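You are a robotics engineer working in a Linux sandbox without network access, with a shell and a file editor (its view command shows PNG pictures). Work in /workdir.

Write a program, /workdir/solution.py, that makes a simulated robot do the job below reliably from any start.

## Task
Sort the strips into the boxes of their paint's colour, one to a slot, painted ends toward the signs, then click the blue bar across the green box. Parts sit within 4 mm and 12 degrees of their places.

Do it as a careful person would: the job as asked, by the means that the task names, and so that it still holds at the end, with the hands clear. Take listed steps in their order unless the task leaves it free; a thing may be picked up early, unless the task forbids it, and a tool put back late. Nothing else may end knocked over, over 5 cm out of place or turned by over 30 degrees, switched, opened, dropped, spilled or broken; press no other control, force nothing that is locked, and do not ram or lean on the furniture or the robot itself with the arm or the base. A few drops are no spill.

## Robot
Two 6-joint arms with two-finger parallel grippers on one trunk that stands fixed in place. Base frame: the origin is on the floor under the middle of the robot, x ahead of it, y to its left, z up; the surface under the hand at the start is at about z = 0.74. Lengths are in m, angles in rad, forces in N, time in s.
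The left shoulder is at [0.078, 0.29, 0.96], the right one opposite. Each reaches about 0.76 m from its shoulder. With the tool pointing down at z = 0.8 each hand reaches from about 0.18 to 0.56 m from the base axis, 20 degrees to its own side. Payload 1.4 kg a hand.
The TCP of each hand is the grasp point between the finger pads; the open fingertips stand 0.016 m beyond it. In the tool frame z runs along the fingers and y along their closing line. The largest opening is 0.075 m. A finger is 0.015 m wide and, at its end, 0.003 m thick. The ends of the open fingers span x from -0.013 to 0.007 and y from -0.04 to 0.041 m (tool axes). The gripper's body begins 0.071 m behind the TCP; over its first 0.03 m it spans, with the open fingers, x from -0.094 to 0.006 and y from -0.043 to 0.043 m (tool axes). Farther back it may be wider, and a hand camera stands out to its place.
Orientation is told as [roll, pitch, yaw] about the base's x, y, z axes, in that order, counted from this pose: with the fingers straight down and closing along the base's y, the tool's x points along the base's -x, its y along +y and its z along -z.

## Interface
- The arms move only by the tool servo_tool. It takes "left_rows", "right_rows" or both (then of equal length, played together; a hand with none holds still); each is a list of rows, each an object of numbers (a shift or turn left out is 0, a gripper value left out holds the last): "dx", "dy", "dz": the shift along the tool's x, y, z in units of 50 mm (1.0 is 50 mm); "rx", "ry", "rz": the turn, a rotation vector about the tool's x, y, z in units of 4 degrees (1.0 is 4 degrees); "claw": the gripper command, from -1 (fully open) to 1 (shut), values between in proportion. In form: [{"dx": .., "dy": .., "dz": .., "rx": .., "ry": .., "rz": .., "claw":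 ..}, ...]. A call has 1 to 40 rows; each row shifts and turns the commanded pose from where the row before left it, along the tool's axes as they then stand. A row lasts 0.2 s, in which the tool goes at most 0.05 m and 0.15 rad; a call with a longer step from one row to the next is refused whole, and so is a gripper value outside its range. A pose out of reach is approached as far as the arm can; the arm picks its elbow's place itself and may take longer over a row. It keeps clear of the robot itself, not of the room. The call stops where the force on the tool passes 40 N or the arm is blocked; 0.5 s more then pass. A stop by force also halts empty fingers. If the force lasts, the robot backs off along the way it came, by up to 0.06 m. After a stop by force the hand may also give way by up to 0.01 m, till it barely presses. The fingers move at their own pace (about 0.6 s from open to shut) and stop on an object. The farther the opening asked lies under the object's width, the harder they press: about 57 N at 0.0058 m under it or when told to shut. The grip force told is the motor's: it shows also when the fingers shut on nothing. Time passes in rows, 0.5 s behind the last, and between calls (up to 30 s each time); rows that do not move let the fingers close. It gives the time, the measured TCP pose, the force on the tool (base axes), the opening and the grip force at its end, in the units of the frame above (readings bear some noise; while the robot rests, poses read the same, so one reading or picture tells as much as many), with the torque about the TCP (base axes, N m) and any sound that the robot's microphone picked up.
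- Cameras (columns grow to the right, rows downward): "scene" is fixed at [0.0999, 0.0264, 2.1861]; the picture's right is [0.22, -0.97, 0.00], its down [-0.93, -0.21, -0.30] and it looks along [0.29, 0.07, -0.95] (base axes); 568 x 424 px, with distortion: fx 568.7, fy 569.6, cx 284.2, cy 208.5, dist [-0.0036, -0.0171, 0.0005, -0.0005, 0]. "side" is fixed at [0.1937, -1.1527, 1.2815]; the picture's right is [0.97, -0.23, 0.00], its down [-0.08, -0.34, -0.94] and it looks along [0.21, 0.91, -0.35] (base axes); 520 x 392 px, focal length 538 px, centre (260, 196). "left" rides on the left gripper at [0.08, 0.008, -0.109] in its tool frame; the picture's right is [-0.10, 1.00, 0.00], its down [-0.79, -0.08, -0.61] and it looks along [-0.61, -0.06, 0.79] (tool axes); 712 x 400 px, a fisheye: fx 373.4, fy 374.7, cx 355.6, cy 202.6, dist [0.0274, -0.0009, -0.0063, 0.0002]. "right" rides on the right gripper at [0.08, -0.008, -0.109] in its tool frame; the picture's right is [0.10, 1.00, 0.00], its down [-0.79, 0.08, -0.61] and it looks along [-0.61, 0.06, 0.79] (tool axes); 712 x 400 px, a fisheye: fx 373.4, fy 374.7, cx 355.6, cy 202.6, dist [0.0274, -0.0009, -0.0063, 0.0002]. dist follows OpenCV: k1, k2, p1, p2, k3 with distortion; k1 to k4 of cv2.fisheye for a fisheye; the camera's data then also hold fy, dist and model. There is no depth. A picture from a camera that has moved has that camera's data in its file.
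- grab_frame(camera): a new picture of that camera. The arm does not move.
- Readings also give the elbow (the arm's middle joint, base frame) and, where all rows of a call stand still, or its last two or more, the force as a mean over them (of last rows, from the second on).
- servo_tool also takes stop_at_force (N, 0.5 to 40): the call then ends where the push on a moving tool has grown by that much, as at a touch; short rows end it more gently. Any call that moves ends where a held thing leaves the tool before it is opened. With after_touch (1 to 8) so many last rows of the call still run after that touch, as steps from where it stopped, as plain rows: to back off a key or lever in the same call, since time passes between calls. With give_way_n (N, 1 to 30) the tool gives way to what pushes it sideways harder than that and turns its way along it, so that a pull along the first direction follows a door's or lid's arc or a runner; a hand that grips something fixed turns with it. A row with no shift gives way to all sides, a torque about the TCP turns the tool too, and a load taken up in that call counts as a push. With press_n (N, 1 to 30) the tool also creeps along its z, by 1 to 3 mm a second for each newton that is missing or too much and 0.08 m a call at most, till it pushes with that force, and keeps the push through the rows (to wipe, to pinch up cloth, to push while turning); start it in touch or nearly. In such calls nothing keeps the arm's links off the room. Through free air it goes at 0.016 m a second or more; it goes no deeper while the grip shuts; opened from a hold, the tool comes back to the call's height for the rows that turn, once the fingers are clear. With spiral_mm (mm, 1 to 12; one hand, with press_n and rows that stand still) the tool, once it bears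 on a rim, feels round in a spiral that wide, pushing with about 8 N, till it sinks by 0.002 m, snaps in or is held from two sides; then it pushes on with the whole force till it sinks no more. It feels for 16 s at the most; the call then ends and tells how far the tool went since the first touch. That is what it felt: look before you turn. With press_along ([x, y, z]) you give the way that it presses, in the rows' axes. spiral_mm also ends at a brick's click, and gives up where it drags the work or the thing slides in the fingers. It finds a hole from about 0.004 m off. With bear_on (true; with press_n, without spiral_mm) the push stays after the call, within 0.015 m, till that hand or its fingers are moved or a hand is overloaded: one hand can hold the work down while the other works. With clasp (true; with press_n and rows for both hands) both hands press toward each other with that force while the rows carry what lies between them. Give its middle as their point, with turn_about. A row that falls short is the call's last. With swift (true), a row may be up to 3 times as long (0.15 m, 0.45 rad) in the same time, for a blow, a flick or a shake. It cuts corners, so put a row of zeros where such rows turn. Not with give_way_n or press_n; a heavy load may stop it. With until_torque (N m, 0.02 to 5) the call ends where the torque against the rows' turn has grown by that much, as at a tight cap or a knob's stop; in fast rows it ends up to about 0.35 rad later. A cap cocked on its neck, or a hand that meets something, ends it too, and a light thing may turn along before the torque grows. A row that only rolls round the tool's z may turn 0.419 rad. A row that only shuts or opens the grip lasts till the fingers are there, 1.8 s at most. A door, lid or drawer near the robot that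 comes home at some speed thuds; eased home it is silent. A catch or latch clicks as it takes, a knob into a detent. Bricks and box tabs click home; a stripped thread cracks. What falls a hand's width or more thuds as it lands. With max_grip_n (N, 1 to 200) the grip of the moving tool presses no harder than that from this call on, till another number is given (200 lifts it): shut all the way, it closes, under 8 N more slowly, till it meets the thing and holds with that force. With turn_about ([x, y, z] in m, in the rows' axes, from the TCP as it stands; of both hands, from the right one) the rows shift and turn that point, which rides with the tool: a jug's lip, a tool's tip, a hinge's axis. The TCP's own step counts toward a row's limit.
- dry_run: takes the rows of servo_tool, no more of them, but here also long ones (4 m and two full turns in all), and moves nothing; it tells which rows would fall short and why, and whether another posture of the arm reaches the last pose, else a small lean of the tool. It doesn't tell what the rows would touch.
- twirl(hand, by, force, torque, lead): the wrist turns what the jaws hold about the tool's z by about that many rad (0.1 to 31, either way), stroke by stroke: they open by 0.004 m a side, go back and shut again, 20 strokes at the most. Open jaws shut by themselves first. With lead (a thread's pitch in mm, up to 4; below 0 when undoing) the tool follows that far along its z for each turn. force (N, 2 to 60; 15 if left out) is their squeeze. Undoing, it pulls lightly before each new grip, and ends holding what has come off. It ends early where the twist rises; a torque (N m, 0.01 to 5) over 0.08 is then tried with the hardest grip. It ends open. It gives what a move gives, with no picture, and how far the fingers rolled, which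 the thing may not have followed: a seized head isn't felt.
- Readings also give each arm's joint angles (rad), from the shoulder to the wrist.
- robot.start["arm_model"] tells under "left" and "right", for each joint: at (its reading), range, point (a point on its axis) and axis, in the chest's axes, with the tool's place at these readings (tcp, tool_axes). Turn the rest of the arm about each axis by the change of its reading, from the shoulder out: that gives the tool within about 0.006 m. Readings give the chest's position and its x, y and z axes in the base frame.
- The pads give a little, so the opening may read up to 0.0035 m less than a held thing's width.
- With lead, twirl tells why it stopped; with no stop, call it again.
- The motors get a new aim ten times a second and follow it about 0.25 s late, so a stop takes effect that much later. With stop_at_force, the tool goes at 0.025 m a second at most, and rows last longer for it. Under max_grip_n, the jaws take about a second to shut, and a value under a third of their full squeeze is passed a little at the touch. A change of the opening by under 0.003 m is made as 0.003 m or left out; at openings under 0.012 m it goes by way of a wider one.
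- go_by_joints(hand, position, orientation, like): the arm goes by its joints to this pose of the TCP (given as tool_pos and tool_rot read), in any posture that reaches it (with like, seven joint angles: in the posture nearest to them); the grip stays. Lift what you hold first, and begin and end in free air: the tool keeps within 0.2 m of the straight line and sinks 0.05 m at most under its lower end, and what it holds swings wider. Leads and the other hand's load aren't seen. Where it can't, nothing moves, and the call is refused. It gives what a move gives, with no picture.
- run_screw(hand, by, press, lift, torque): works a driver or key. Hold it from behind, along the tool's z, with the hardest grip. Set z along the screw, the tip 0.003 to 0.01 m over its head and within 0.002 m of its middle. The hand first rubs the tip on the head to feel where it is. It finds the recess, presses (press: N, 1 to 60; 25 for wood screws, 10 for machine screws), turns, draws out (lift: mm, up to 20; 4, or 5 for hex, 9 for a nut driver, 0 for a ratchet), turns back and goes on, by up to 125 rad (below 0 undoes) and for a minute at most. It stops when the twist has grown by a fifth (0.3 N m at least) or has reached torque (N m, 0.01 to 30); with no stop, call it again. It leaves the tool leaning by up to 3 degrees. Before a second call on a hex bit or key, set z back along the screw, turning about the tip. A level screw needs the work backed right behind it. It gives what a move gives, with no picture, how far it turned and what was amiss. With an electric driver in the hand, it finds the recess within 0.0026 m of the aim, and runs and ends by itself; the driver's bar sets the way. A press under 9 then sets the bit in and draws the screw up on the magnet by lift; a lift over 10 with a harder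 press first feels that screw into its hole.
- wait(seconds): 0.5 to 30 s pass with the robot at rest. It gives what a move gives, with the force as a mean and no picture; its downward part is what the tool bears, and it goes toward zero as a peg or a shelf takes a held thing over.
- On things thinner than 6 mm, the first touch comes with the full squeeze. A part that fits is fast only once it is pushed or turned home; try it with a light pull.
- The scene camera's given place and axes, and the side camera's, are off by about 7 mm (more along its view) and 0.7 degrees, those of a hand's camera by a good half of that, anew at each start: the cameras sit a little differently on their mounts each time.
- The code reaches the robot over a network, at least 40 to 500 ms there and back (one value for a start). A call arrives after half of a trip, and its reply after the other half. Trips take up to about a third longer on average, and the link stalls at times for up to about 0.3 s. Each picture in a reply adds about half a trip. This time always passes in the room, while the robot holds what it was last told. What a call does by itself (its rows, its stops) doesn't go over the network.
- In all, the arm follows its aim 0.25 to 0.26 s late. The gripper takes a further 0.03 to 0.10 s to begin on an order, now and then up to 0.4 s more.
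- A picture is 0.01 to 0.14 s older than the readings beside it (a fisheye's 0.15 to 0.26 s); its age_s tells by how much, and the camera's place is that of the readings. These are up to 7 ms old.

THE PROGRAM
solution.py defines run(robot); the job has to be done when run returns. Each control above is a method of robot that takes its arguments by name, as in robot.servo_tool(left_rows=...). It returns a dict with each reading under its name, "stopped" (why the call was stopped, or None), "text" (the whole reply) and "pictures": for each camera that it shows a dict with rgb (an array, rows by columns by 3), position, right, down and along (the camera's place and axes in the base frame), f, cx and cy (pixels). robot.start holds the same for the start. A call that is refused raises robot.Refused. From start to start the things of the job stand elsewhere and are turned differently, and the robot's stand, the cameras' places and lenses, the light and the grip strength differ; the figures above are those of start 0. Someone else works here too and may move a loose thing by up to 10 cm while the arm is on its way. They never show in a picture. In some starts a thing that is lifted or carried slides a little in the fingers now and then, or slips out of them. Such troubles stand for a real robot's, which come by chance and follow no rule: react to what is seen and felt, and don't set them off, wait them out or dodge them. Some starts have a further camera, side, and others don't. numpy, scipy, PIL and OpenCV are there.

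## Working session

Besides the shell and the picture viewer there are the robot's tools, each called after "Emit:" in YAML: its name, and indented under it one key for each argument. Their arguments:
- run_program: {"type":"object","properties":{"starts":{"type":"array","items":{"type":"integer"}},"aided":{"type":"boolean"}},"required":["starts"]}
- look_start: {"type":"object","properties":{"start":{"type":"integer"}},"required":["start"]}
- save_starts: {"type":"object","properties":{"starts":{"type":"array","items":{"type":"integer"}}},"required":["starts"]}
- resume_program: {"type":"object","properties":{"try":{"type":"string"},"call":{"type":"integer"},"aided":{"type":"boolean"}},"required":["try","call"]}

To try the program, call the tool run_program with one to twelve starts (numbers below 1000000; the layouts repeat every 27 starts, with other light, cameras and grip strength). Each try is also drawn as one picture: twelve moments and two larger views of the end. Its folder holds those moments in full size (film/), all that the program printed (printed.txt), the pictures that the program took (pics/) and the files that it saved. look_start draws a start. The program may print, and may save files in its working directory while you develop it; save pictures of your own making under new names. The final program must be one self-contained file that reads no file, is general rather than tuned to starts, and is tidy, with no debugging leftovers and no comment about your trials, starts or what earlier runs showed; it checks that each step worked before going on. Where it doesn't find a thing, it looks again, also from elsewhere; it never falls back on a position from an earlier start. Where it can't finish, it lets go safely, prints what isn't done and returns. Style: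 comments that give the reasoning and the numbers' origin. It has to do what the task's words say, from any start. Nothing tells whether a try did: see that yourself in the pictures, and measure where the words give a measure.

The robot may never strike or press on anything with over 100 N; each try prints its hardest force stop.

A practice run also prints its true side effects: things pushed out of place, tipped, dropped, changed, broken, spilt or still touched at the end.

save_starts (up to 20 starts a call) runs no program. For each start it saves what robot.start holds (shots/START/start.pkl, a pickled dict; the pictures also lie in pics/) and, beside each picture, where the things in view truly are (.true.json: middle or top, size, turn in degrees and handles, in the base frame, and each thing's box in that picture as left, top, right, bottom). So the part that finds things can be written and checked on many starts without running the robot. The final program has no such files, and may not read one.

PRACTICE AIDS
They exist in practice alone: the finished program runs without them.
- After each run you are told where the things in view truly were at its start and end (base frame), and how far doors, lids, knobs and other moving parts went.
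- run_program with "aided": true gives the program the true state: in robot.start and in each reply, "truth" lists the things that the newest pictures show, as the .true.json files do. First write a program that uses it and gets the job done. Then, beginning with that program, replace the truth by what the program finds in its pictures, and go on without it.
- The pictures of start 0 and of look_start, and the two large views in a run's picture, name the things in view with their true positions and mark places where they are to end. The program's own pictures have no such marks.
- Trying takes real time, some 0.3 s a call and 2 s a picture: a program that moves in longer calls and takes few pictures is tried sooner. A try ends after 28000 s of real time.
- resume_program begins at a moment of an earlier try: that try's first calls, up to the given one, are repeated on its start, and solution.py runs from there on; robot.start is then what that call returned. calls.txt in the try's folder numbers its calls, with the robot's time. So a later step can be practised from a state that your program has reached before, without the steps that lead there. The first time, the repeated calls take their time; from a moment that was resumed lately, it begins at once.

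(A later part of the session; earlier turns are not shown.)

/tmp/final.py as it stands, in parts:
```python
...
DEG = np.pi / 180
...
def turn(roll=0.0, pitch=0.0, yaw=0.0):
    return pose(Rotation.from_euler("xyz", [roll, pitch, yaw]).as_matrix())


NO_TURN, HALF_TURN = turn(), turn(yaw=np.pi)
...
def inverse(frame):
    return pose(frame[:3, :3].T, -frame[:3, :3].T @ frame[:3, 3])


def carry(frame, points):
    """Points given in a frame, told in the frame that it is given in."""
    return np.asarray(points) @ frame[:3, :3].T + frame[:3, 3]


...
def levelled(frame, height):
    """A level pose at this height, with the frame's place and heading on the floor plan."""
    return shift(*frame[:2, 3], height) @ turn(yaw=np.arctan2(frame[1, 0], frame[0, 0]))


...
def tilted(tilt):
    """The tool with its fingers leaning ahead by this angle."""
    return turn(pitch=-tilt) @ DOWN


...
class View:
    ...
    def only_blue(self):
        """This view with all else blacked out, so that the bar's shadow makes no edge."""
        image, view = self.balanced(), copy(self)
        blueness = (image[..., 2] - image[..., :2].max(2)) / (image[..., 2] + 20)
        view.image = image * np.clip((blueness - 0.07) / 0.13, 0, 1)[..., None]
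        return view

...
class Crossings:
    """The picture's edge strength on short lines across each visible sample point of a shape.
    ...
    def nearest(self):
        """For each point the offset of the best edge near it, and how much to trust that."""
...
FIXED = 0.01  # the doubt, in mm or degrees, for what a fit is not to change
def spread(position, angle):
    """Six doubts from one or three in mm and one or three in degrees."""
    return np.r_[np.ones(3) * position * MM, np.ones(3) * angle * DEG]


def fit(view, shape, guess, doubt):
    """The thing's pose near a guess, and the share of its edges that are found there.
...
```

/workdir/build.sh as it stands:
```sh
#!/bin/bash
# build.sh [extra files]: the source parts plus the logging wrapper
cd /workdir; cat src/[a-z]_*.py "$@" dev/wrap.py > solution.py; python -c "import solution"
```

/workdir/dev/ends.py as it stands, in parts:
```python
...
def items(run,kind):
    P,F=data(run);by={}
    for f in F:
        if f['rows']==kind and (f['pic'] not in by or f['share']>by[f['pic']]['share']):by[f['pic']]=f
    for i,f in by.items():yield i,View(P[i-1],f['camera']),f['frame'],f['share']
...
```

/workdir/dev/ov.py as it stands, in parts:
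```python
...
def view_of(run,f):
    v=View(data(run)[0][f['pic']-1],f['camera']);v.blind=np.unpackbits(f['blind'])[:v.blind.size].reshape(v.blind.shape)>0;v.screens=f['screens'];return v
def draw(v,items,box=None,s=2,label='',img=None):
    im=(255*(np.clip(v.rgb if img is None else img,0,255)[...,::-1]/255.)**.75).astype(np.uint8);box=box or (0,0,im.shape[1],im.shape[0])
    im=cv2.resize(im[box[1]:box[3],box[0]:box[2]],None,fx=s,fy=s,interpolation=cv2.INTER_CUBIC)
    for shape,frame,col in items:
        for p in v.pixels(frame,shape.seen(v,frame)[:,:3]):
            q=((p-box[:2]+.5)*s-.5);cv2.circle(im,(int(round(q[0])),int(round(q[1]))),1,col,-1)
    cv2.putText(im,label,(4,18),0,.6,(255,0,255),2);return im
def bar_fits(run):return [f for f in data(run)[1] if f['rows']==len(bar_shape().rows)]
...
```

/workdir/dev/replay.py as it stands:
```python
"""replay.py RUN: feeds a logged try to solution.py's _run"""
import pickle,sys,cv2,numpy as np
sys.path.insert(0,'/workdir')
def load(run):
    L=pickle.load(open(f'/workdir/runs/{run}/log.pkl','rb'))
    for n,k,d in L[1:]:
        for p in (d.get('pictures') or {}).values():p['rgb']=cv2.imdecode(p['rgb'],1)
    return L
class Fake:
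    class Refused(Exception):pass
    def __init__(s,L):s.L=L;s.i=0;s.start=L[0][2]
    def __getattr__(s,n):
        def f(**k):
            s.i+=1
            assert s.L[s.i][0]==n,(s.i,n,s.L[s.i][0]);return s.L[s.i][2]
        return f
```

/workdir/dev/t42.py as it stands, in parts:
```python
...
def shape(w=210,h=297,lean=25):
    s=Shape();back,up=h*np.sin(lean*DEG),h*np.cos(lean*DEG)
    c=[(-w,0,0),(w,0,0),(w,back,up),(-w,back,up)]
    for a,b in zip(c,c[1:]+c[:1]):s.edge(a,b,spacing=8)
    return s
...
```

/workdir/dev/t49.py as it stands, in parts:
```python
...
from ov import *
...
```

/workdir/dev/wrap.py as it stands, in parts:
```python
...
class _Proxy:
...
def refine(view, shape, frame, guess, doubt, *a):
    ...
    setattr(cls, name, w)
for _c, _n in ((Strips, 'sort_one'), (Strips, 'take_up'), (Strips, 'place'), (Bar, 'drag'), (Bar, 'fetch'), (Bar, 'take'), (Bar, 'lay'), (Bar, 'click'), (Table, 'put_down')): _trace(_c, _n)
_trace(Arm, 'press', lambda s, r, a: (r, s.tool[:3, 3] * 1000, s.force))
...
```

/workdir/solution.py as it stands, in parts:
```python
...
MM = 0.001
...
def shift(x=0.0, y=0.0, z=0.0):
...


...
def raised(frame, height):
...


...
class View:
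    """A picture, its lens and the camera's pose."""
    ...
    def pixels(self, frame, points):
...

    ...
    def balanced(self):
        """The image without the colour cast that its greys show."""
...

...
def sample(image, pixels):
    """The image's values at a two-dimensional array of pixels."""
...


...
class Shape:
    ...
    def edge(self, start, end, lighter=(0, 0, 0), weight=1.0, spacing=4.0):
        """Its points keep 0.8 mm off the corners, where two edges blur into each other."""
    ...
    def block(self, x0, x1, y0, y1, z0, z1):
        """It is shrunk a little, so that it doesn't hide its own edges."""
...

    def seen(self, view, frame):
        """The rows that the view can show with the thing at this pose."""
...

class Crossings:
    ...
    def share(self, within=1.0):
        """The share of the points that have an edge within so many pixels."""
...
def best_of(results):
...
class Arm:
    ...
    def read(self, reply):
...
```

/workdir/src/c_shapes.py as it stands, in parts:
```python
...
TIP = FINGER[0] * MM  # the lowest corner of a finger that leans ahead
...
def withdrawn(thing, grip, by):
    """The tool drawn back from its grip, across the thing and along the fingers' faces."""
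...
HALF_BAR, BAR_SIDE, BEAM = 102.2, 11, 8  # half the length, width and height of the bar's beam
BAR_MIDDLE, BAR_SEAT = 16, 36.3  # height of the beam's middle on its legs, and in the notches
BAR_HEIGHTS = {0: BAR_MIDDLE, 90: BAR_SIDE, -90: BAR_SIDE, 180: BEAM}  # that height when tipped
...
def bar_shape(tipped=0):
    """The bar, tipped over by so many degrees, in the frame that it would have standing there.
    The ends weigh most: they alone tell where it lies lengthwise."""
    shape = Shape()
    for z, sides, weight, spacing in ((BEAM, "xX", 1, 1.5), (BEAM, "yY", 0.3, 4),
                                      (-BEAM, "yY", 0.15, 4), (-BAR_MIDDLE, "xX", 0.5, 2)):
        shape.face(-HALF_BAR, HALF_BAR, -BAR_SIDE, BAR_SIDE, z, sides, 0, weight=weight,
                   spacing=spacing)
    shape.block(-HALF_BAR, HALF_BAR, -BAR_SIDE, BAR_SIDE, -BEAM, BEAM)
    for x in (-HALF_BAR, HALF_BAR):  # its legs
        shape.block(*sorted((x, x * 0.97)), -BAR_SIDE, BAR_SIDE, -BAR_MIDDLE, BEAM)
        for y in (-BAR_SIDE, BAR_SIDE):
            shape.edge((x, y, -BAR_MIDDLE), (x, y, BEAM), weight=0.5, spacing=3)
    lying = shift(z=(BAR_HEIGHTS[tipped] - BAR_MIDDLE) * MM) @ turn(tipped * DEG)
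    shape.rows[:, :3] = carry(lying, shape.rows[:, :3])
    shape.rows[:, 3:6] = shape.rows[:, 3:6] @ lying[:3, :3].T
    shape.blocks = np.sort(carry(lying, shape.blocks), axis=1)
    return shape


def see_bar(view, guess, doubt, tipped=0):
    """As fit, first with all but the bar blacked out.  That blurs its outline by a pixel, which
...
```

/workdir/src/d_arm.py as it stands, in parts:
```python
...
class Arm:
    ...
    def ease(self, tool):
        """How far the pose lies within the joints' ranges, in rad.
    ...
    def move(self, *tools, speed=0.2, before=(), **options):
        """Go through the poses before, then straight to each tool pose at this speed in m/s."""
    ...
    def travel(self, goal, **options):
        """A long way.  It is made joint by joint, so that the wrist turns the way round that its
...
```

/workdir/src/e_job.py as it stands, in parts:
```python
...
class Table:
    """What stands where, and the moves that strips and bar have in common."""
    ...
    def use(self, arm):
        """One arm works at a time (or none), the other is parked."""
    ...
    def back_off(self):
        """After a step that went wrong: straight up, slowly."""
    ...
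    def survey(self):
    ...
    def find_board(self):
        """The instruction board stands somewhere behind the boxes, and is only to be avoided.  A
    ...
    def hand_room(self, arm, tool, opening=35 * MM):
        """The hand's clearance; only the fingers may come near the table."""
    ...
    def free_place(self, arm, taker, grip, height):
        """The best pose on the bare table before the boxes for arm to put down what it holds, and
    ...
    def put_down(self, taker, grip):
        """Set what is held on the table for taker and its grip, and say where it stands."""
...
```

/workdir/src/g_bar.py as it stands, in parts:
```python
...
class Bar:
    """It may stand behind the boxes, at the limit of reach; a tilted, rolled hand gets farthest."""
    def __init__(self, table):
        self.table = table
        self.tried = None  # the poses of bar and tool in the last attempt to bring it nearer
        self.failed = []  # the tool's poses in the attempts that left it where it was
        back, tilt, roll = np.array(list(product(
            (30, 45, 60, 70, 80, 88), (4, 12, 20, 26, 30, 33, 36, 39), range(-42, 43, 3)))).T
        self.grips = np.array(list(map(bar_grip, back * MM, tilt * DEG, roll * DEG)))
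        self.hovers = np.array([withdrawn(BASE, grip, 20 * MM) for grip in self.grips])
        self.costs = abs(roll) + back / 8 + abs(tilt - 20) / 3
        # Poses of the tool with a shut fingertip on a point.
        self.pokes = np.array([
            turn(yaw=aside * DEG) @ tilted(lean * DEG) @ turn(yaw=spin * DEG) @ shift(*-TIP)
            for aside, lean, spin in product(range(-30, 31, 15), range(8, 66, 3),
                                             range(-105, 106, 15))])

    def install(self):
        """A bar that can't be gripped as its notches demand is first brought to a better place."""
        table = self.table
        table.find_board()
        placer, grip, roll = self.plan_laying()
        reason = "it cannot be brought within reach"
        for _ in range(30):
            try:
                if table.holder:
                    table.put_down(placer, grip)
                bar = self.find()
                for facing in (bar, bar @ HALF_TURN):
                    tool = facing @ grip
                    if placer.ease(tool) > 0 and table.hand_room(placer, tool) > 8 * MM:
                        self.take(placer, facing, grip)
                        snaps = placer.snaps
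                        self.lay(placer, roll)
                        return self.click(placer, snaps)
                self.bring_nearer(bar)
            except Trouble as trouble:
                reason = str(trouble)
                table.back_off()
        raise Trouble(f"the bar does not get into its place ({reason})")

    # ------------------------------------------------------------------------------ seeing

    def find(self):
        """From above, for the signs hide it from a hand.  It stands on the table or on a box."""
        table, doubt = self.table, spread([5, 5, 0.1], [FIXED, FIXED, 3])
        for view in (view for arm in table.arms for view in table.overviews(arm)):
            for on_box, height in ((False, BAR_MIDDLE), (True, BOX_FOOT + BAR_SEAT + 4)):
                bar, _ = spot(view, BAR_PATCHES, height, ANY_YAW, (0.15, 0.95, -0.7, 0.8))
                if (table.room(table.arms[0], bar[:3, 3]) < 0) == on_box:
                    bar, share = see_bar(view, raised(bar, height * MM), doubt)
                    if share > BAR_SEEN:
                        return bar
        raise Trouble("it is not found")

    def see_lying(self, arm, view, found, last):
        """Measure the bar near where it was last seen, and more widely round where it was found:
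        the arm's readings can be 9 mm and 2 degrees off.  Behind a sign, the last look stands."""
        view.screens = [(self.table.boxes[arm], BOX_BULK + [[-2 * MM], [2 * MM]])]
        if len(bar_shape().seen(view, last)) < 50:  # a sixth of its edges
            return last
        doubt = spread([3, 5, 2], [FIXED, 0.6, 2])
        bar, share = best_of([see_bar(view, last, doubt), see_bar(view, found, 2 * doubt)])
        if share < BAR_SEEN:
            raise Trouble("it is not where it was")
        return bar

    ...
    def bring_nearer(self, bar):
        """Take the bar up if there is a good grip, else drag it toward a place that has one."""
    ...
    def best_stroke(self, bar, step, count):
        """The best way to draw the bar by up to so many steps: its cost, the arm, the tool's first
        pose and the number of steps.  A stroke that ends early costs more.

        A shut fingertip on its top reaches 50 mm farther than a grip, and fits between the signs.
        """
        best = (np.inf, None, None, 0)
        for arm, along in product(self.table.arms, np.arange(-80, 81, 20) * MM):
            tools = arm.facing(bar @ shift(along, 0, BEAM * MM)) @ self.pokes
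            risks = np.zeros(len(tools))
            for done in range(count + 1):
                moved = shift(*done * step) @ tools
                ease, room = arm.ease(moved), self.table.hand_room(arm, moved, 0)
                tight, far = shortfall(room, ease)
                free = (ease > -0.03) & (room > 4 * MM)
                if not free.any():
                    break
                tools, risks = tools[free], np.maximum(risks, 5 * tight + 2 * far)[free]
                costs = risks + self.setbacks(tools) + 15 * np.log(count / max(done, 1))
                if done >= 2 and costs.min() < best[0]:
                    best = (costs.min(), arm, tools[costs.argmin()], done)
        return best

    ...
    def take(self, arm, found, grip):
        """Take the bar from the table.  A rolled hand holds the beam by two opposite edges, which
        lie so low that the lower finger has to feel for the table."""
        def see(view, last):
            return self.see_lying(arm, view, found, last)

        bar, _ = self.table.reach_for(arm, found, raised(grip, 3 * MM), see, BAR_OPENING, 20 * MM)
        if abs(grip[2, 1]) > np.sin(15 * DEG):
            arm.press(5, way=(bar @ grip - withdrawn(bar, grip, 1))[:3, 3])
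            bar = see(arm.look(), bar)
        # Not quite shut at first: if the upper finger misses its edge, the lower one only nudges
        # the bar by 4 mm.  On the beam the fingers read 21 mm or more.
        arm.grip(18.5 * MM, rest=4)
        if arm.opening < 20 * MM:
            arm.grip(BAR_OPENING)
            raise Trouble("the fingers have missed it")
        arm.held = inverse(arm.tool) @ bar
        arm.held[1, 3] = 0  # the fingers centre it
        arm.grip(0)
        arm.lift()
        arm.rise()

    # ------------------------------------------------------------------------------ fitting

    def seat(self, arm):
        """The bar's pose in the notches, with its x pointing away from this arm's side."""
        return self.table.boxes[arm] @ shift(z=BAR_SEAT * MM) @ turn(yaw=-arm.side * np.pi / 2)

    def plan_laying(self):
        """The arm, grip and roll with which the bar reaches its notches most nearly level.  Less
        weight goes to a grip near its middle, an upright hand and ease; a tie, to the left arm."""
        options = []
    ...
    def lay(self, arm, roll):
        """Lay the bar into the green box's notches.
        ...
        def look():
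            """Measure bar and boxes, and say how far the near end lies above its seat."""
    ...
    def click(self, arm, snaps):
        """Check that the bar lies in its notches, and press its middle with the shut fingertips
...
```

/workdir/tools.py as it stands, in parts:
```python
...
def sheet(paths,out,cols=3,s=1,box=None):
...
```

View /workdir/v/a.png

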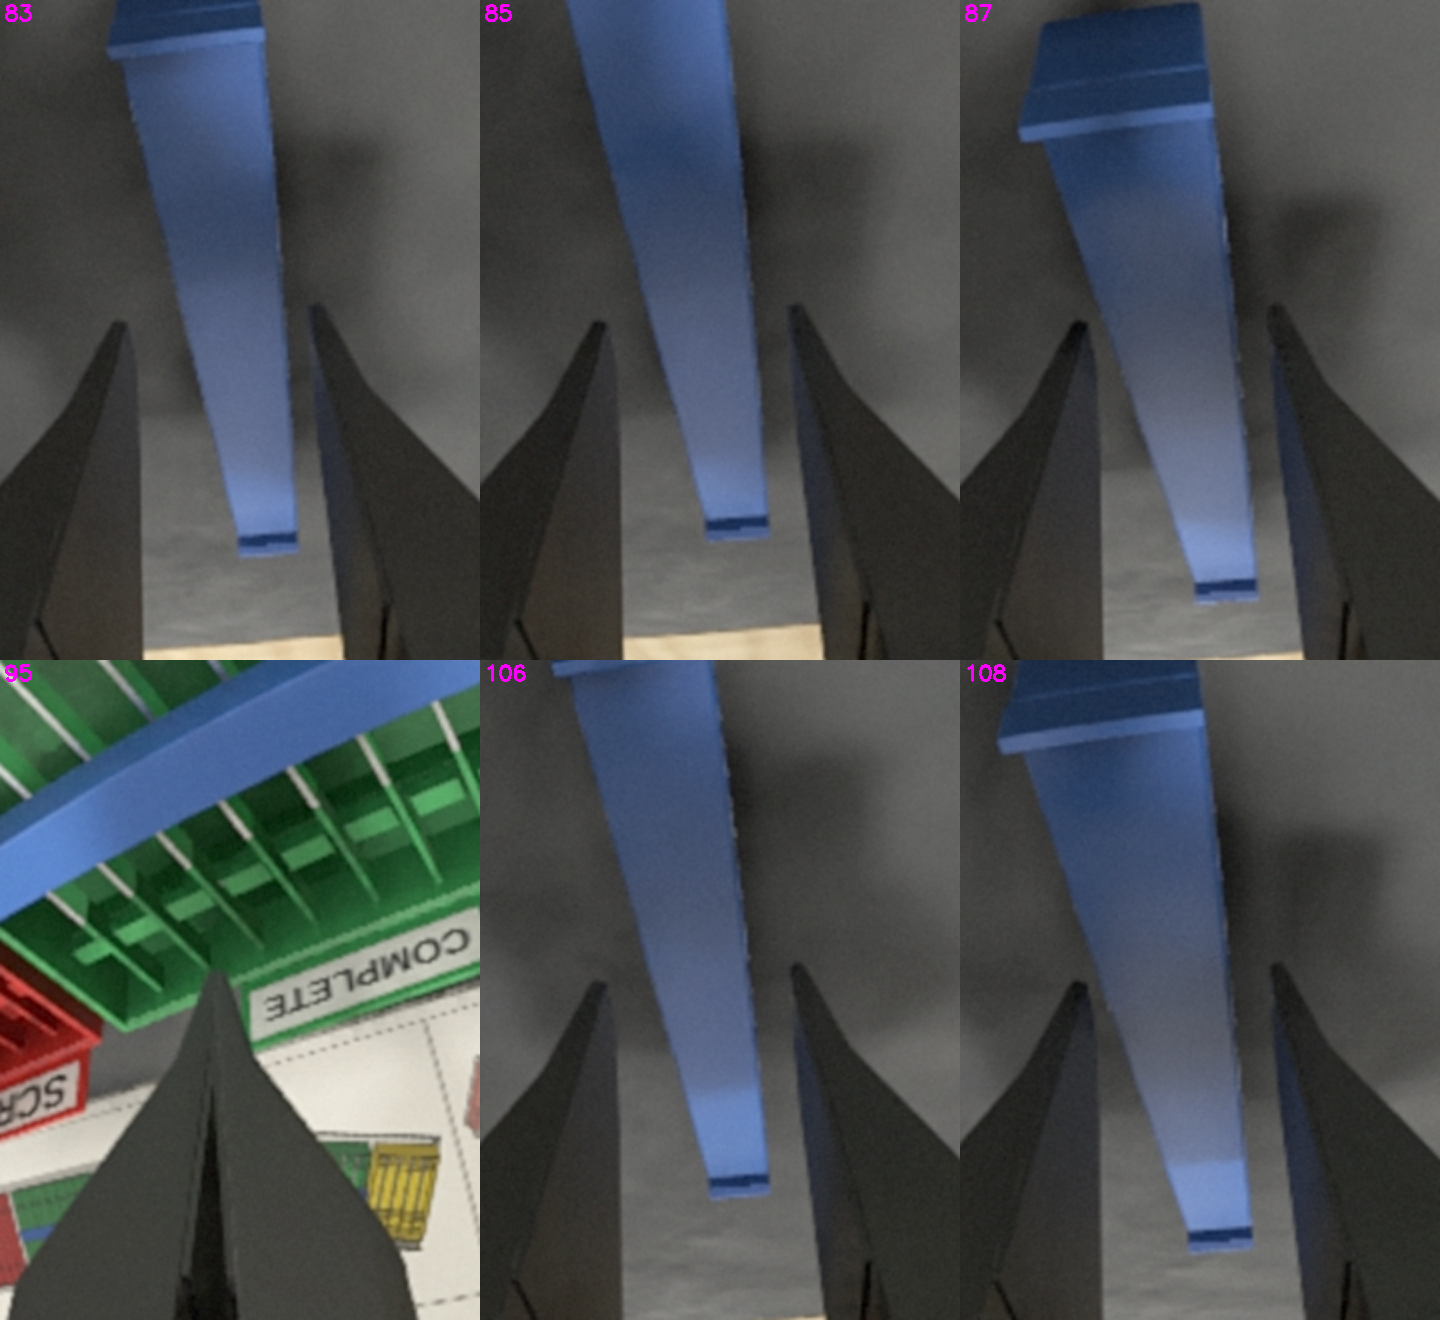

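```bash
cd /workdir; python - <<'E'
p='src/c_shapes.py';s=open(p).read()
old=s[s.index('    for x in (-HALF_BAR, HALF_BAR):  # its legs'):s.index('    lying = shift(z=(BAR_H')]
new='''    for x in (-HALF_BAR, HALF_BAR):  # its legs, which are 3 mm thick
        inner = x * 0.97
        shape.block(*sorted((x, inner)), -BAR_SIDE, BAR_SIDE, -BAR_MIDDLE, BEAM)
        for y in (-BAR_SIDE, BAR_SIDE):
            shape.edge((x, y, -BAR_MIDDLE), (x, y, BEAM), weight=0.5, spacing=3)
        if tipped:  # only then their inner faces show
            for z in (-BEAM, -BAR_MIDDLE):
                shape.edge((inner, -BAR_SIDE, z), (inner, BAR_SIDE, z), spacing=1.5)
'''
s=s.replace(old,new);open(p,'w').write(s)
E
cat src/[a-z]_*.py > solution.py; python dev/t49.py | grep hand | cut -d' ' -f1,3-8 | paste - - ; sed -n 1,25p dev/t40.py
```

```text
49 0:0.97(755) 90:0.51(752) -90:0.11(761) 180:0.45(762) best 0	50 0:0.99(755) 90:0.61(753) -90:0.18(756) 180:0.49(763) best 0
52 0:0.71(753) 90:0.44(757) -90:0.85(752) 180:0.52(754) best -90	53 0:0.29(755) 90:0.47(757) -90:0.83(752) 180:0.63(755) best -90
55 0:0.66(751) 90:0.42(755) -90:0.81(752) 180:0.48(753) best -90	56 0:0.51(754) 90:0.49(757) -90:0.83(753) 180:0.43(755) best -90
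58 0:0.62(751) 90:0.53(759) -90:0.76(757) 180:0.56(763) best -90	59 0:0.63(750) 90:0.46(754) -90:0.80(757) 180:0.58(746) best -90
61 0:0.65(752) 90:0.47(756) -90:0.79(757) 180:0.54(758) best -90	62 0:0.60(747) 90:0.49(757) -90:0.87(757) 180:0.43(757) best -90
63 0:0.47(751) 90:0.45(751) -90:0.77(753) 180:0.38(754) best -90	64 0:0.46(752) 90:0.52(751) -90:0.74(752) 180:0.43(749) best -90
65 0:0.45(750) 90:0.52(750) -90:0.74(752) 180:0.44(752) best -90	66 0:0.44(751) 90:0.39(750) -90:0.63(751) 180:0.46(752) best -90
67 0:0.47(753) 90:0.53(752) -90:0.75(753) 180:0.42(751) best -90	74 0:0.75(750) 90:0.58(746) -90:0.54(747) 180:0.84(757) best 180
75 0:0.66(750) 90:0.53(746) -90:0.57(757) 180:0.77(755) best 180	76 0:0.72(751) 90:0.51(748) -90:0.56(753) 180:0.78(755) best 180
77 0:0.59(753) 90:0.46(750) -90:0.59(753) 180:0.81(753) best 180	78 0:0.72(750) 90:0.41(751) -90:0.52(755) 180:0.78(754) best 180
79 0:0.58(752) 90:0.45(749) -90:0.53(753) 180:0.78(752) best 180	80 0:0.62(751) 90:0.44(747) -90:0.56(750) 180:0.75(753) best 180
83 0:0.78(757) 90:0.44(753) -90:0.51(754) 180:0.80(764) best 180	84 0:0.85(756) 90:0.41(756) -90:0.62(756) 180:0.91(764) best 180
85 0:0.71(756) 90:0.45(751) -90:0.69(758) 180:0.62(763) best 0	86 0:0.77(757) 90:0.54(753) -90:0.61(759) 180:0.79(764) best 180
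87 0:0.81(755) 90:0.58(752) -90:0.61(757) 180:0.77(762) best 0	99 0:0.97(783) 90:0.37(791) -90:0.67(785) 180:0.92(791) best 0
100 0:0.93(783) 90:0.29(789) -90:0.63(783) 180:0.68(791) best 0	101 0:0.93(784) 90:0.41(784) -90:0.67(788) 180:0.70(791) best 0
102 0:0.94(784) 90:0.46(786) -90:0.63(784) 180:0.88(792) best 0	103 0:0.94(783) 90:0.35(788) -90:0.62(782) 180:0.67(786) best 0
106 0:0.71(753) 90:0.38(754) -90:0.64(755) 180:0.71(761) best 0	107 0:0.71(754) 90:0.35(756) -90:0.57(757) 180:0.77(760) best 180
108 0:0.77(753) 90:0.38(758) -90:0.63(757) 180:0.81(760) best 180	118 0:0.88(783) 90:0.54(786) -90:0.66(787) 180:0.80(791) best 0
119 0:0.90(782) 90:0.47(782) -90:0.69(787) 180:0.82(789) best 0	122 0:0.85(757) 90:0.57(758) -90:0.71(757) 180:0.90(763) best 180
123 0:0.72(754) 90:0.37(750) -90:0.61(761) 180:0.77(761) best 180	124 0:0.74(755) 90:0.57(751) -90:0.62(759) 180:0.76(761) best 180
125 0:0.69(755) 90:0.58(751) -90:0.64(755) 180:0.75(760) best 180	126 0:0.68(754) 90:0.55(751) -90:0.60(756) 180:0.77(760) best 180
import sys;sys.path+=['/workdir','/workdir/dev']
from ov import *
import solution as S
R=[];pg=None
D=spread([3,5,2],[FIXED,.6,2])
for (run,f,p),old in zip(pickle.load(open('/workdir/dev/lying.pkl','rb')),pickle.load(open('/workdir/dev/lying_res.pkl','rb'))):
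    v=View(p,f['camera']);v.blind=np.unpackbits(f['blind'])[:v.blind.size].reshape(v.blind.shape)>0;v.screens=f['screens']
    if pg is None or not np.allclose(pg,f['guess']):last=f['guess']
    pg=f['guess']
    c=[old[3],S._see_bar(v,pg,2*D),S._see_bar(v,pg,3*D),S._see_bar(v,last,D),S._see_bar(v,last,2*D),old[5],old[4]]
    b=best_of(c[:2]+c[3:5])
    if b[1]>.55:last=b[0]
    R.append([x[1] for x in c])
R=np.array(R);best=R.max(1)
for name,ix in (('narrow',[0]),('1,2',[0,1]),('1,2,3',[0,1,2]),('found,last x 1,2',[0,1,3,4]),('narrow,mid',[0,5]),('narrow,mid,last',[0,5,3]),('2,last',[1,3]),('1,2,last',[0,1,3])):
    m=R[:,ix].max(1);print(name,(m<.55).sum(),(m<best-.1).sum(),np.percentile(m,[5,10,25,50]).round(2))
```

```bash
cd /workdir; cat > dev/t50.py <<'E'
import sys;sys.path+=['/workdir','/workdir/dev']
from ov import *
run=sys.argv[1];ims=[]
for a in sys.argv[2:]:
    pic,k=map(int,a.split(':'))
    f=[f for f in bar_fits(run) if f['pic']==pic][0];v=view_of(run,f);g=levelled(f['guess'],.756)
    d=spread([6,10,6],[FIXED,1.2,4]);sh=bar_shape(k)
    b1,s1=fit(v.only_blue(),sh,g,d);b,s2=refine(v,sh,b1,g,d,(3,2,2))
    im=draw(v,[],(200,0,480,330),2,f'{pic} {k} {s1:.2f} {s2:.2f} z{b[2,3]*1000:.0f}')
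    c=Crossings(v,sh,b,2);o,t=c.nearest()
    for p,oo,tt,w in zip(c.pixels,o,t,c.weight):
        q=(p-(200,0)+.5)*2-.5;cv2.circle(im,(int(round(q[0])),int(round(q[1]))),1,(0,255,0) if abs(oo)<1 and tt>.6*w else (0,0,255),-1)
    ims.append(im)
sheet(ims,'/workdir/v/a.png',3,1)
E
python dev/t50.py 029_start414 77:180 62:-90 87:180 87:0 108:180 85:180
```

```text
(no output)
```

View /workdir/v/a.png

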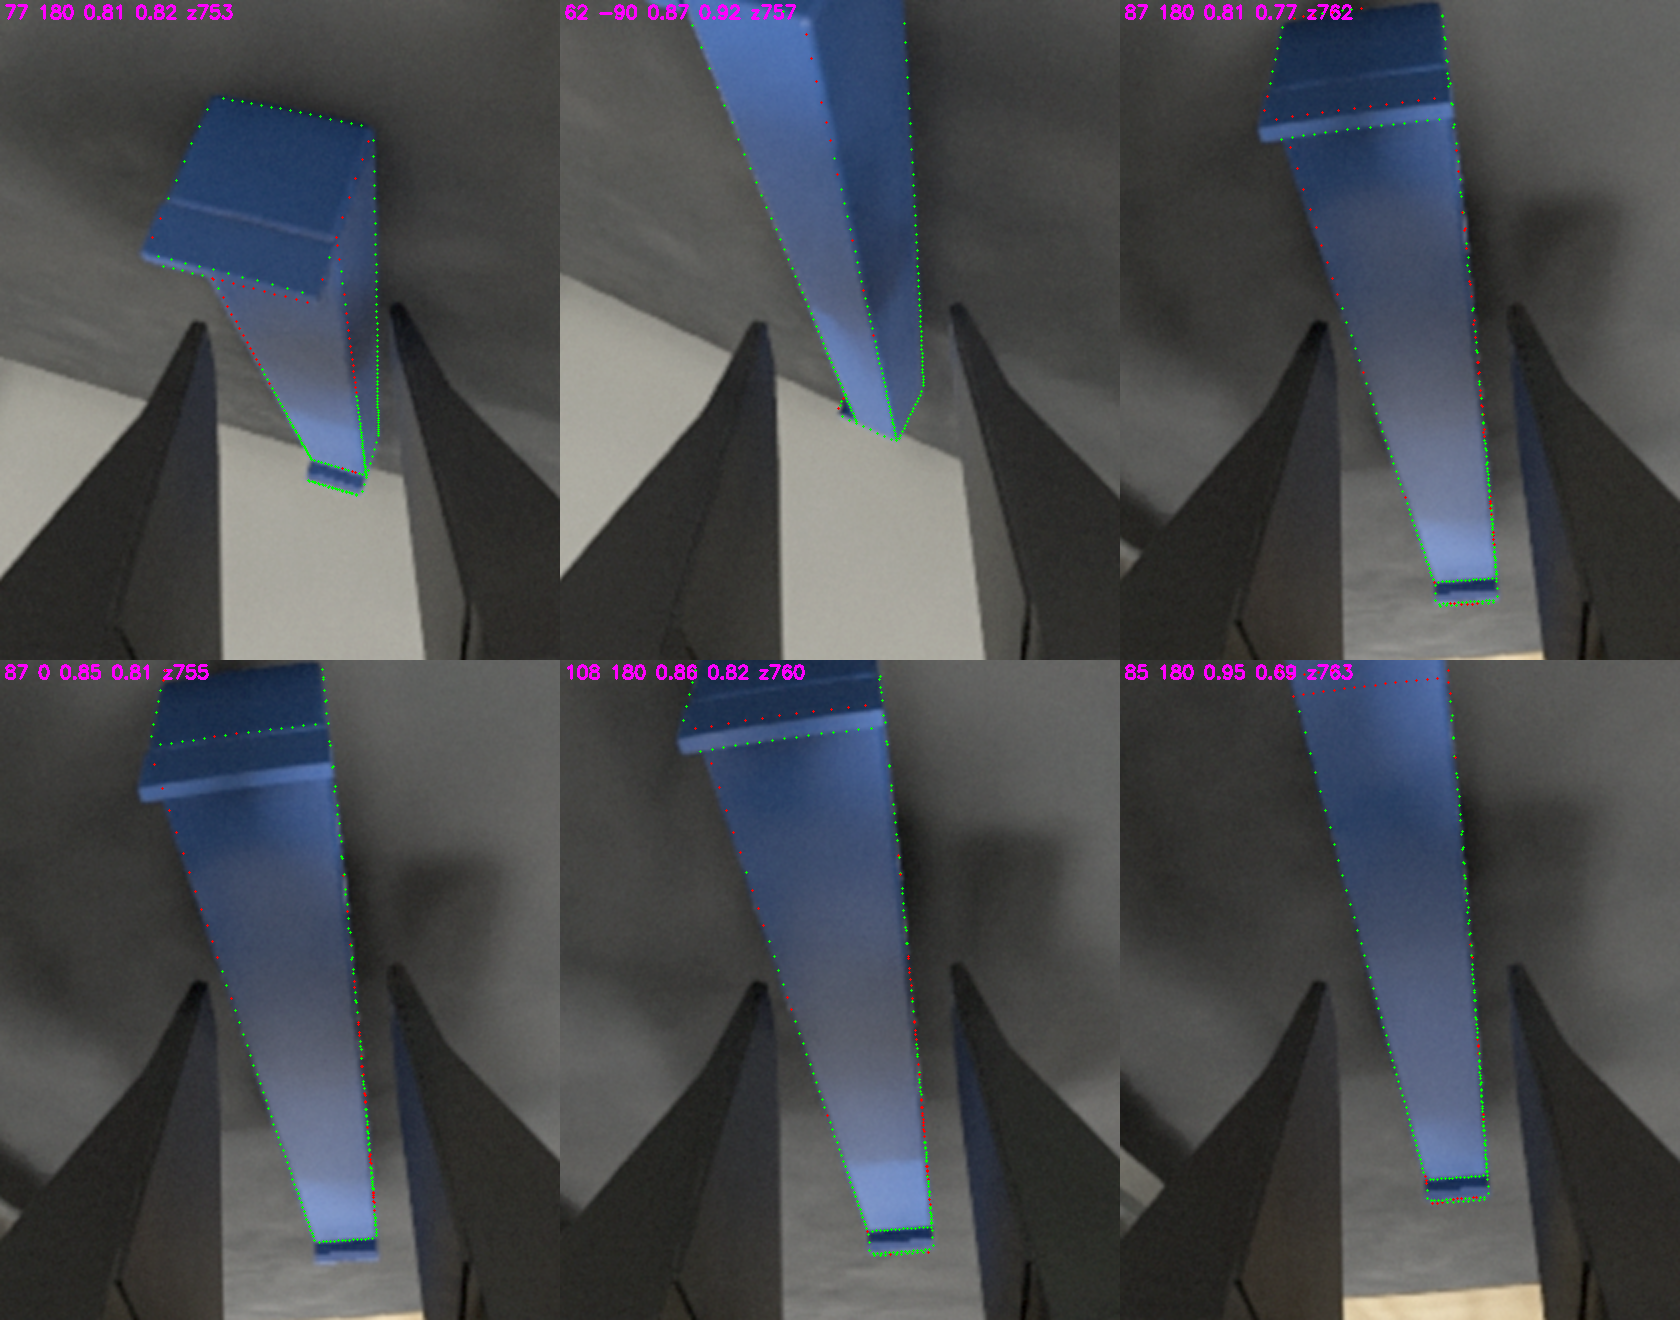

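```bash
cd /workdir; sed -i 's/its legs, which are 3 mm thick/its legs, which are 2.5 mm thick/; s/inner = x \* 0.97/inner = x - np.sign(x) * 2.5/' src/c_shapes.py; cat src/[a-z]_*.py > solution.py; cat > dev/t51.py <<'E'
import sys;sys.path+=['/workdir','/workdir/dev']
from ov import *
R=[];pg=None;N=[]
D=spread([3,5,2],[FIXED,.6,2])
for (run,f,p) in pickle.load(open('/workdir/dev/lying.pkl','rb')):
    v=View(p,f['camera']);v.blind=np.unpackbits(f['blind'])[:v.blind.size].reshape(v.blind.shape)>0;v.screens=f['screens']
    if pg is None or not np.allclose(pg,f['guess']):last=f['guess']
    pg=f['guess']
    b=best_of([see_bar(v,last,D),see_bar(v,pg,2*D)])
    if b[1]>.55:last=b[0]
    R.append([b[1]]+[best_of([see_bar(v,last,D,k),see_bar(v,pg,2*D,k)])[1] for k in (90,-90,180)]);N.append((run,f['pic'],len(bar_shape().seen(v,last))))
R=np.array(R);d=R[:,1:].max(1)-R[:,0]
print(np.percentile(d,[50,75,90,95,99,100]).round(2))
for i in np.argsort(-d)[:28]:print(N[i],R[i].round(2))
E
python dev/t51.py
```

```text
[-0.29 -0.23 -0.15 -0.05  0.04  0.09]
('026_start312', 172, 172) [0.24 0.33 0.16 0.2 ]
('025_start315', 147, 82) [0.92 0.55 1.   0.63]
('028_start426', 164, 186) [0.65 0.7  0.65 0.63]
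('026_start305', 153, 190) [0.12 0.04 0.17 0.06]
('028_start426', 192, 186) [0.72 0.75 0.64 0.55]
('028_start426', 170, 185) [0.7  0.72 0.66 0.66]
('028_start426', 196, 191) [0.64 0.53 0.65 0.58]
('028_start426', 168, 191) [0.61 0.54 0.6  0.61]
('028_start414', 158, 165) [0. 0. 0. 0.]
('027_start318', 154, 170) [0. 0. 0. 0.]
('024_start298', 175, 100) [0.68 0.54 0.67 0.42]
('028_start426', 174, 194) [0.75 0.74 0.61 0.63]
('027_start317', 142, 196) [0.13 0.03 0.11 0.  ]
('028_start426', 186, 183) [0.67 0.45 0.62 0.65]
('028_start426', 182, 194) [0.7  0.51 0.64 0.67]
('028_start426', 172, 202) [0.68 0.51 0.64 0.6 ]
('028_start414', 190, 174) [0.75 0.53 0.55 0.7 ]
('028_start426', 176, 194) [0.69 0.63 0.59 0.63]
('028_start414', 217, 151) [0.72 0.49 0.6  0.65]
('028_start414', 194, 151) [0.92 0.84 0.78 0.65]
('028_start426', 180, 208) [0.68 0.51 0.6  0.51]
('028_start426', 184, 181) [0.73 0.51 0.58 0.64]
('028_start426', 191, 201) [0.81 0.7  0.63 0.62]
('026_start311', 171, 218) [0.75 0.49 0.54 0.65]
('028_start414', 218, 198) [0.79 0.59 0.68 0.58]
('028_start428', 163, 218) [0.79 0.67 0.59 0.64]
('024_start301', 150, 112) [0.8  0.49 0.68 0.36]
('025_start300', 200, 121) [0.75 0.58 0.35 0.62]
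```

```bash
cd /workdir; cat > dev/t52.py <<'E'
import sys;sys.path+=['/workdir','/workdir/dev']
from ov import *
import solution as S
D=spread([3,5,2],[FIXED,.6,2])
ups=[];pg=None
for (run,f,p) in pickle.load(open('/workdir/dev/lying.pkl','rb')):
    if f['guess'][0,3]>.42 or '426' in run:continue
    v=View(p,f['camera']);v.blind=np.unpackbits(f['blind'])[:v.blind.size].reshape(v.blind.shape)>0;v.screens=f['screens']
    ups.append((run,f['pic'],v,f['guess']))
downs=[];seen=set();run='029_start414'
for f in bar_fits(run):
    if f['pic'] in seen or f['pic']<83 or not f['screens'] or f['guess'][0,3]>.42:continue
    seen.add(f['pic']);downs.append((run,f['pic'],view_of(run,f),levelled(f['guess'],.756)))
print(len(ups),len(downs))
def band(v,bar):
    # brightness along the top's middle line toward the end behind the fingers
    x=np.arange(-HALF_BAR-25,-HALF_BAR+30,.5)
    pts=np.stack(np.broadcast_arrays(x,np.array([[-4],[0],[4]]),BEAM),-1)*MM
    px=v.pixels(bar,pts);c=sample(v.balanced(),px).mean(0);blue=sample(v.only_blue().image,px).mean(0).max(1)>.8*c.max(1)
    l=c.mean(1);i=np.flatnonzero(blue)
    if len(i)<10:return np.nan
    seg=l[i[0]+3:i[0]+40];return seg.min()/np.median(l[i[0]+30:i[0]+60])
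for name,L in (('up',ups),('down',downs)):
    R=[]
    for run,pic,v,g in L:
        b=see_bar(v,g,2*D);t=best_of([see_bar(v,g,2*D,180),see_bar(v,raised(b[0],.008),D,180)])
        legs=bar_shape(180);legs.rows=legs.rows[(abs(legs.rows[:,0])>.099)&(legs.rows[:,0]<0)&(abs(legs.rows[:,4])>.5)]
        R.append([b[1],t[1],t[1]-b[1],Crossings(v,legs,t[0],2).share(),band(v,b[0])])
    R=np.array(R);print(name);print(np.nanpercentile(R,[0,5,25,50,75,95,100],axis=0).round(2).T)
E
python dev/t52.py
```

```text
87 35
up
[[ 0.    0.7   0.83  0.89  0.92  0.98  0.99]
 [ 0.    0.53  0.56  0.6   0.63  0.67  0.7 ]
 [-0.43 -0.4  -0.33 -0.27 -0.23 -0.08  0.03]
 [ 0.    0.    0.57  0.69  0.77  0.87  0.96]
 [ 0.24  0.26  0.36  0.66  0.9   0.97  1.02]]
down
[[ 0.64  0.69  0.72  0.77  0.83  0.9   0.92]
 [ 0.63  0.71  0.81  0.83  0.86  0.9   0.91]
 [-0.11 -0.09  0.02  0.05  0.09  0.13  0.15]
 [ 0.    0.    0.74  0.82  0.88  0.97  1.  ]
 [ 0.4   0.45  0.61  0.8   0.91  0.99  1.01]]
```

```bash
cd /workdir; python - <<'E'
p='src/g_bar.py';s=open(p).read()
def rep(a,b):
    global s
    assert s.count(a)==1,(s.count(a),a);s=s.replace(a,b)
rep('''        self.failed = []  # the tool's poses in the attempts that left it where it was
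''','''        self.failed = []  # the tool's poses in the attempts that left it where it was
        self.votes = {}  # for each way it may lie: the sum of that shape's shares in the last looks
''')
rep('''        # Poses of the tool with a shut fingertip on a point.
        self.pokes = np.array([
            turn(yaw=aside * DEG) @ tilted(lean * DEG) @ turn(yaw=spin * DEG) @ shift(*-TIP)
            for aside, lean, spin in product(range(-30, 31, 15), range(8, 66, 3),
                                             range(-105, 106, 15))])
''','''        # Poses of the tool with a shut fingertip on a point.  Leaning by over 45 degrees it reaches
        # farther, but the pad no longer touches, and the finger tends to slide.
        ways = np.array(list(product(range(-30, 31, 15), range(8, 66, 3), range(-105, 106, 15))))
        self.pokes = np.array([turn(yaw=aside) @ tilted(lean) @ turn(yaw=spin) @ shift(*-TIP)
                               for aside, lean, spin in ways * DEG])
        self.slippery = ways[:, 1] > 45

    @property
    def tipped(self):
        """By how many degrees the bar lies tipped over; a slip or a drag can do that."""
        return max(self.votes, key=self.votes.get)
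''')
rep('''                bar = self.find()
                for facing in (bar, bar @ HALF_TURN):
                    tool = facing @ grip
                    if placer.ease(tool) > 0 and table.hand_room(placer, tool) > 8 * MM:
                        self.take(placer, facing, grip)
                        snaps = placer.snaps
                        self.lay(placer, roll)
                        return self.click(placer, snaps)
                self.bring_nearer(bar)
''','''                bar = self.find()
                facings = [facing for facing in (bar, bar @ HALF_TURN)
                           if placer.ease(facing @ grip) > 0
                           and table.hand_room(placer, facing @ grip) > 8 * MM]
                if not facings:
                    self.bring_nearer(bar)
                    continue
                self.take(placer, facings[0], grip)
                if self.tipped:
                    self.turn_up(placer, grip)
                    continue
                snaps = placer.snaps
                self.lay(placer, roll)
                return self.click(placer, snaps)
''')
rep('''        table, doubt = self.table, spread([5, 5, 0.1], [FIXED, FIXED, 3])
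''','''        table, doubt = self.table, spread([5, 5, 0.1], [FIXED, FIXED, 3])
        self.votes = dict.fromkeys(BAR_HEIGHTS, 0.0)
''')
rep('''                    bar, share = see_bar(view, raised(bar, height * MM), doubt)
''','''                    bar, share = best_of(see_bar(view, raised(bar, height * MM), doubt, tipped)
                                         for tipped in BAR_HEIGHTS)
''')
rep('''        bar, share = best_of([see_bar(view, last, doubt), see_bar(view, found, 2 * doubt)])
''','''        fits = {tipped: best_of([see_bar(view, last, doubt, tipped),
                                 see_bar(view, found, 2 * doubt, tipped)]) for tipped in self.votes}
        for tipped, (_, share) in fits.items():
            self.votes[tipped] += share
        bar, share = fits[self.tipped]
''')
rep('''            risks = np.zeros(len(tools))
''','''            risks = 30.0 * self.slippery
''')
rep('''        # the bar by 4 mm.  On the beam the fingers read 21 mm or more.
        arm.grip(18.5 * MM, rest=4)
        if arm.opening < 20 * MM:
''','''        # the bar by 4 mm.  On the beam the fingers read 1 mm under its width, or more.
        width = 2 * (BEAM if self.tipped % 180 else BAR_SIDE) * MM
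        arm.grip(width - 3.5 * MM, rest=4)
        if arm.opening < width - 2 * MM:
''')
rep('''    # ------------------------------------------------------------------------------ fitting
''','''    def turn_up(self, arm, grip):
        """Give a tipped bar a quarter turn toward standing.

        The hand can't lie flat on the table, so it lets the bar go on an edge, after 65 degrees:
        by its cross-section, the bar balances on that edge at 55 degrees or less.
        """
        roll, heights = 65 * np.sign(self.tipped), BAR_HEIGHTS[self.tipped]
        outline = list(product([0], (-BAR_SIDE, BAR_SIDE), (-BAR_MIDDLE, BEAM)))
        height = -carry(turn((self.tipped - roll) * DEG), outline)[:, 2].min() * MM
        arm.held = arm.held @ shift(z=(heights - BAR_MIDDLE) * MM) @ turn(roll * DEG)
        place, rolled = self.table.free_place(arm, arm, grip, height), inverse(arm.held)
        arm.travel(raised(place @ rolled, 30 * MM), rest=0)
        arm.move(raised(place @ rolled, 2 * MM), speed=0.04, free=False)
        arm.held = None
        arm.grip(arm.opening + 10 * MM)
        arm.move(withdrawn(place, rolled, 45 * MM), speed=0.04, free=False, rest=0)

    # ------------------------------------------------------------------------------ fitting
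''')
open(p,'w').write(s)
E
cat > dev/t_tip.py <<'E'


def run(robot):
    table = Table(robot); table.survey()
    job = Bar(table); table.find_board()
    placer, grip, roll = job.plan_laying()
    def get():
        for _ in range(8):
            try:
                if table.holder: table.put_down(placer, grip)
                bar = job.find()
                facings = [f for f in (bar, bar @ HALF_TURN) if placer.ease(f @ grip) > 0 and table.hand_room(placer, f @ grip) > 8 * MM]
                if not facings: job.bring_nearer(bar); continue
                job.take(placer, facings[0], grip)
                print(_Proxy.npic, 'votes', {k: round(float(v), 2) for k, v in job.votes.items()}, 'opening', round(placer.opening * 1000, 1)); return
            except Trouble as t: print(t); table.back_off()
    for fake in (-90, None, 90, 'again', None, None):
        get()
        if fake == 'again':   # on to its back
            job.votes = {-job.tipped: 1}
        elif fake: job.votes = {fake: 1}
        if not job.tipped: print('stands'); continue
        print('turn', job.tipped)
        if fake in (90, -90): placer.held = placer.held @ shift(z=0.005)
        job.turn_up(placer, grip)
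        placer.look()
        table.back_off()
    get()
    table.put_down(placer, grip)
    table.use(None)
E
sed -i "s/(Bar, 'lay'), /(Bar, 'lay'), (Bar, 'turn_up'), /" dev/wrap.py; ./build.sh dev/t_tip.py
```

```text
(no output)
```

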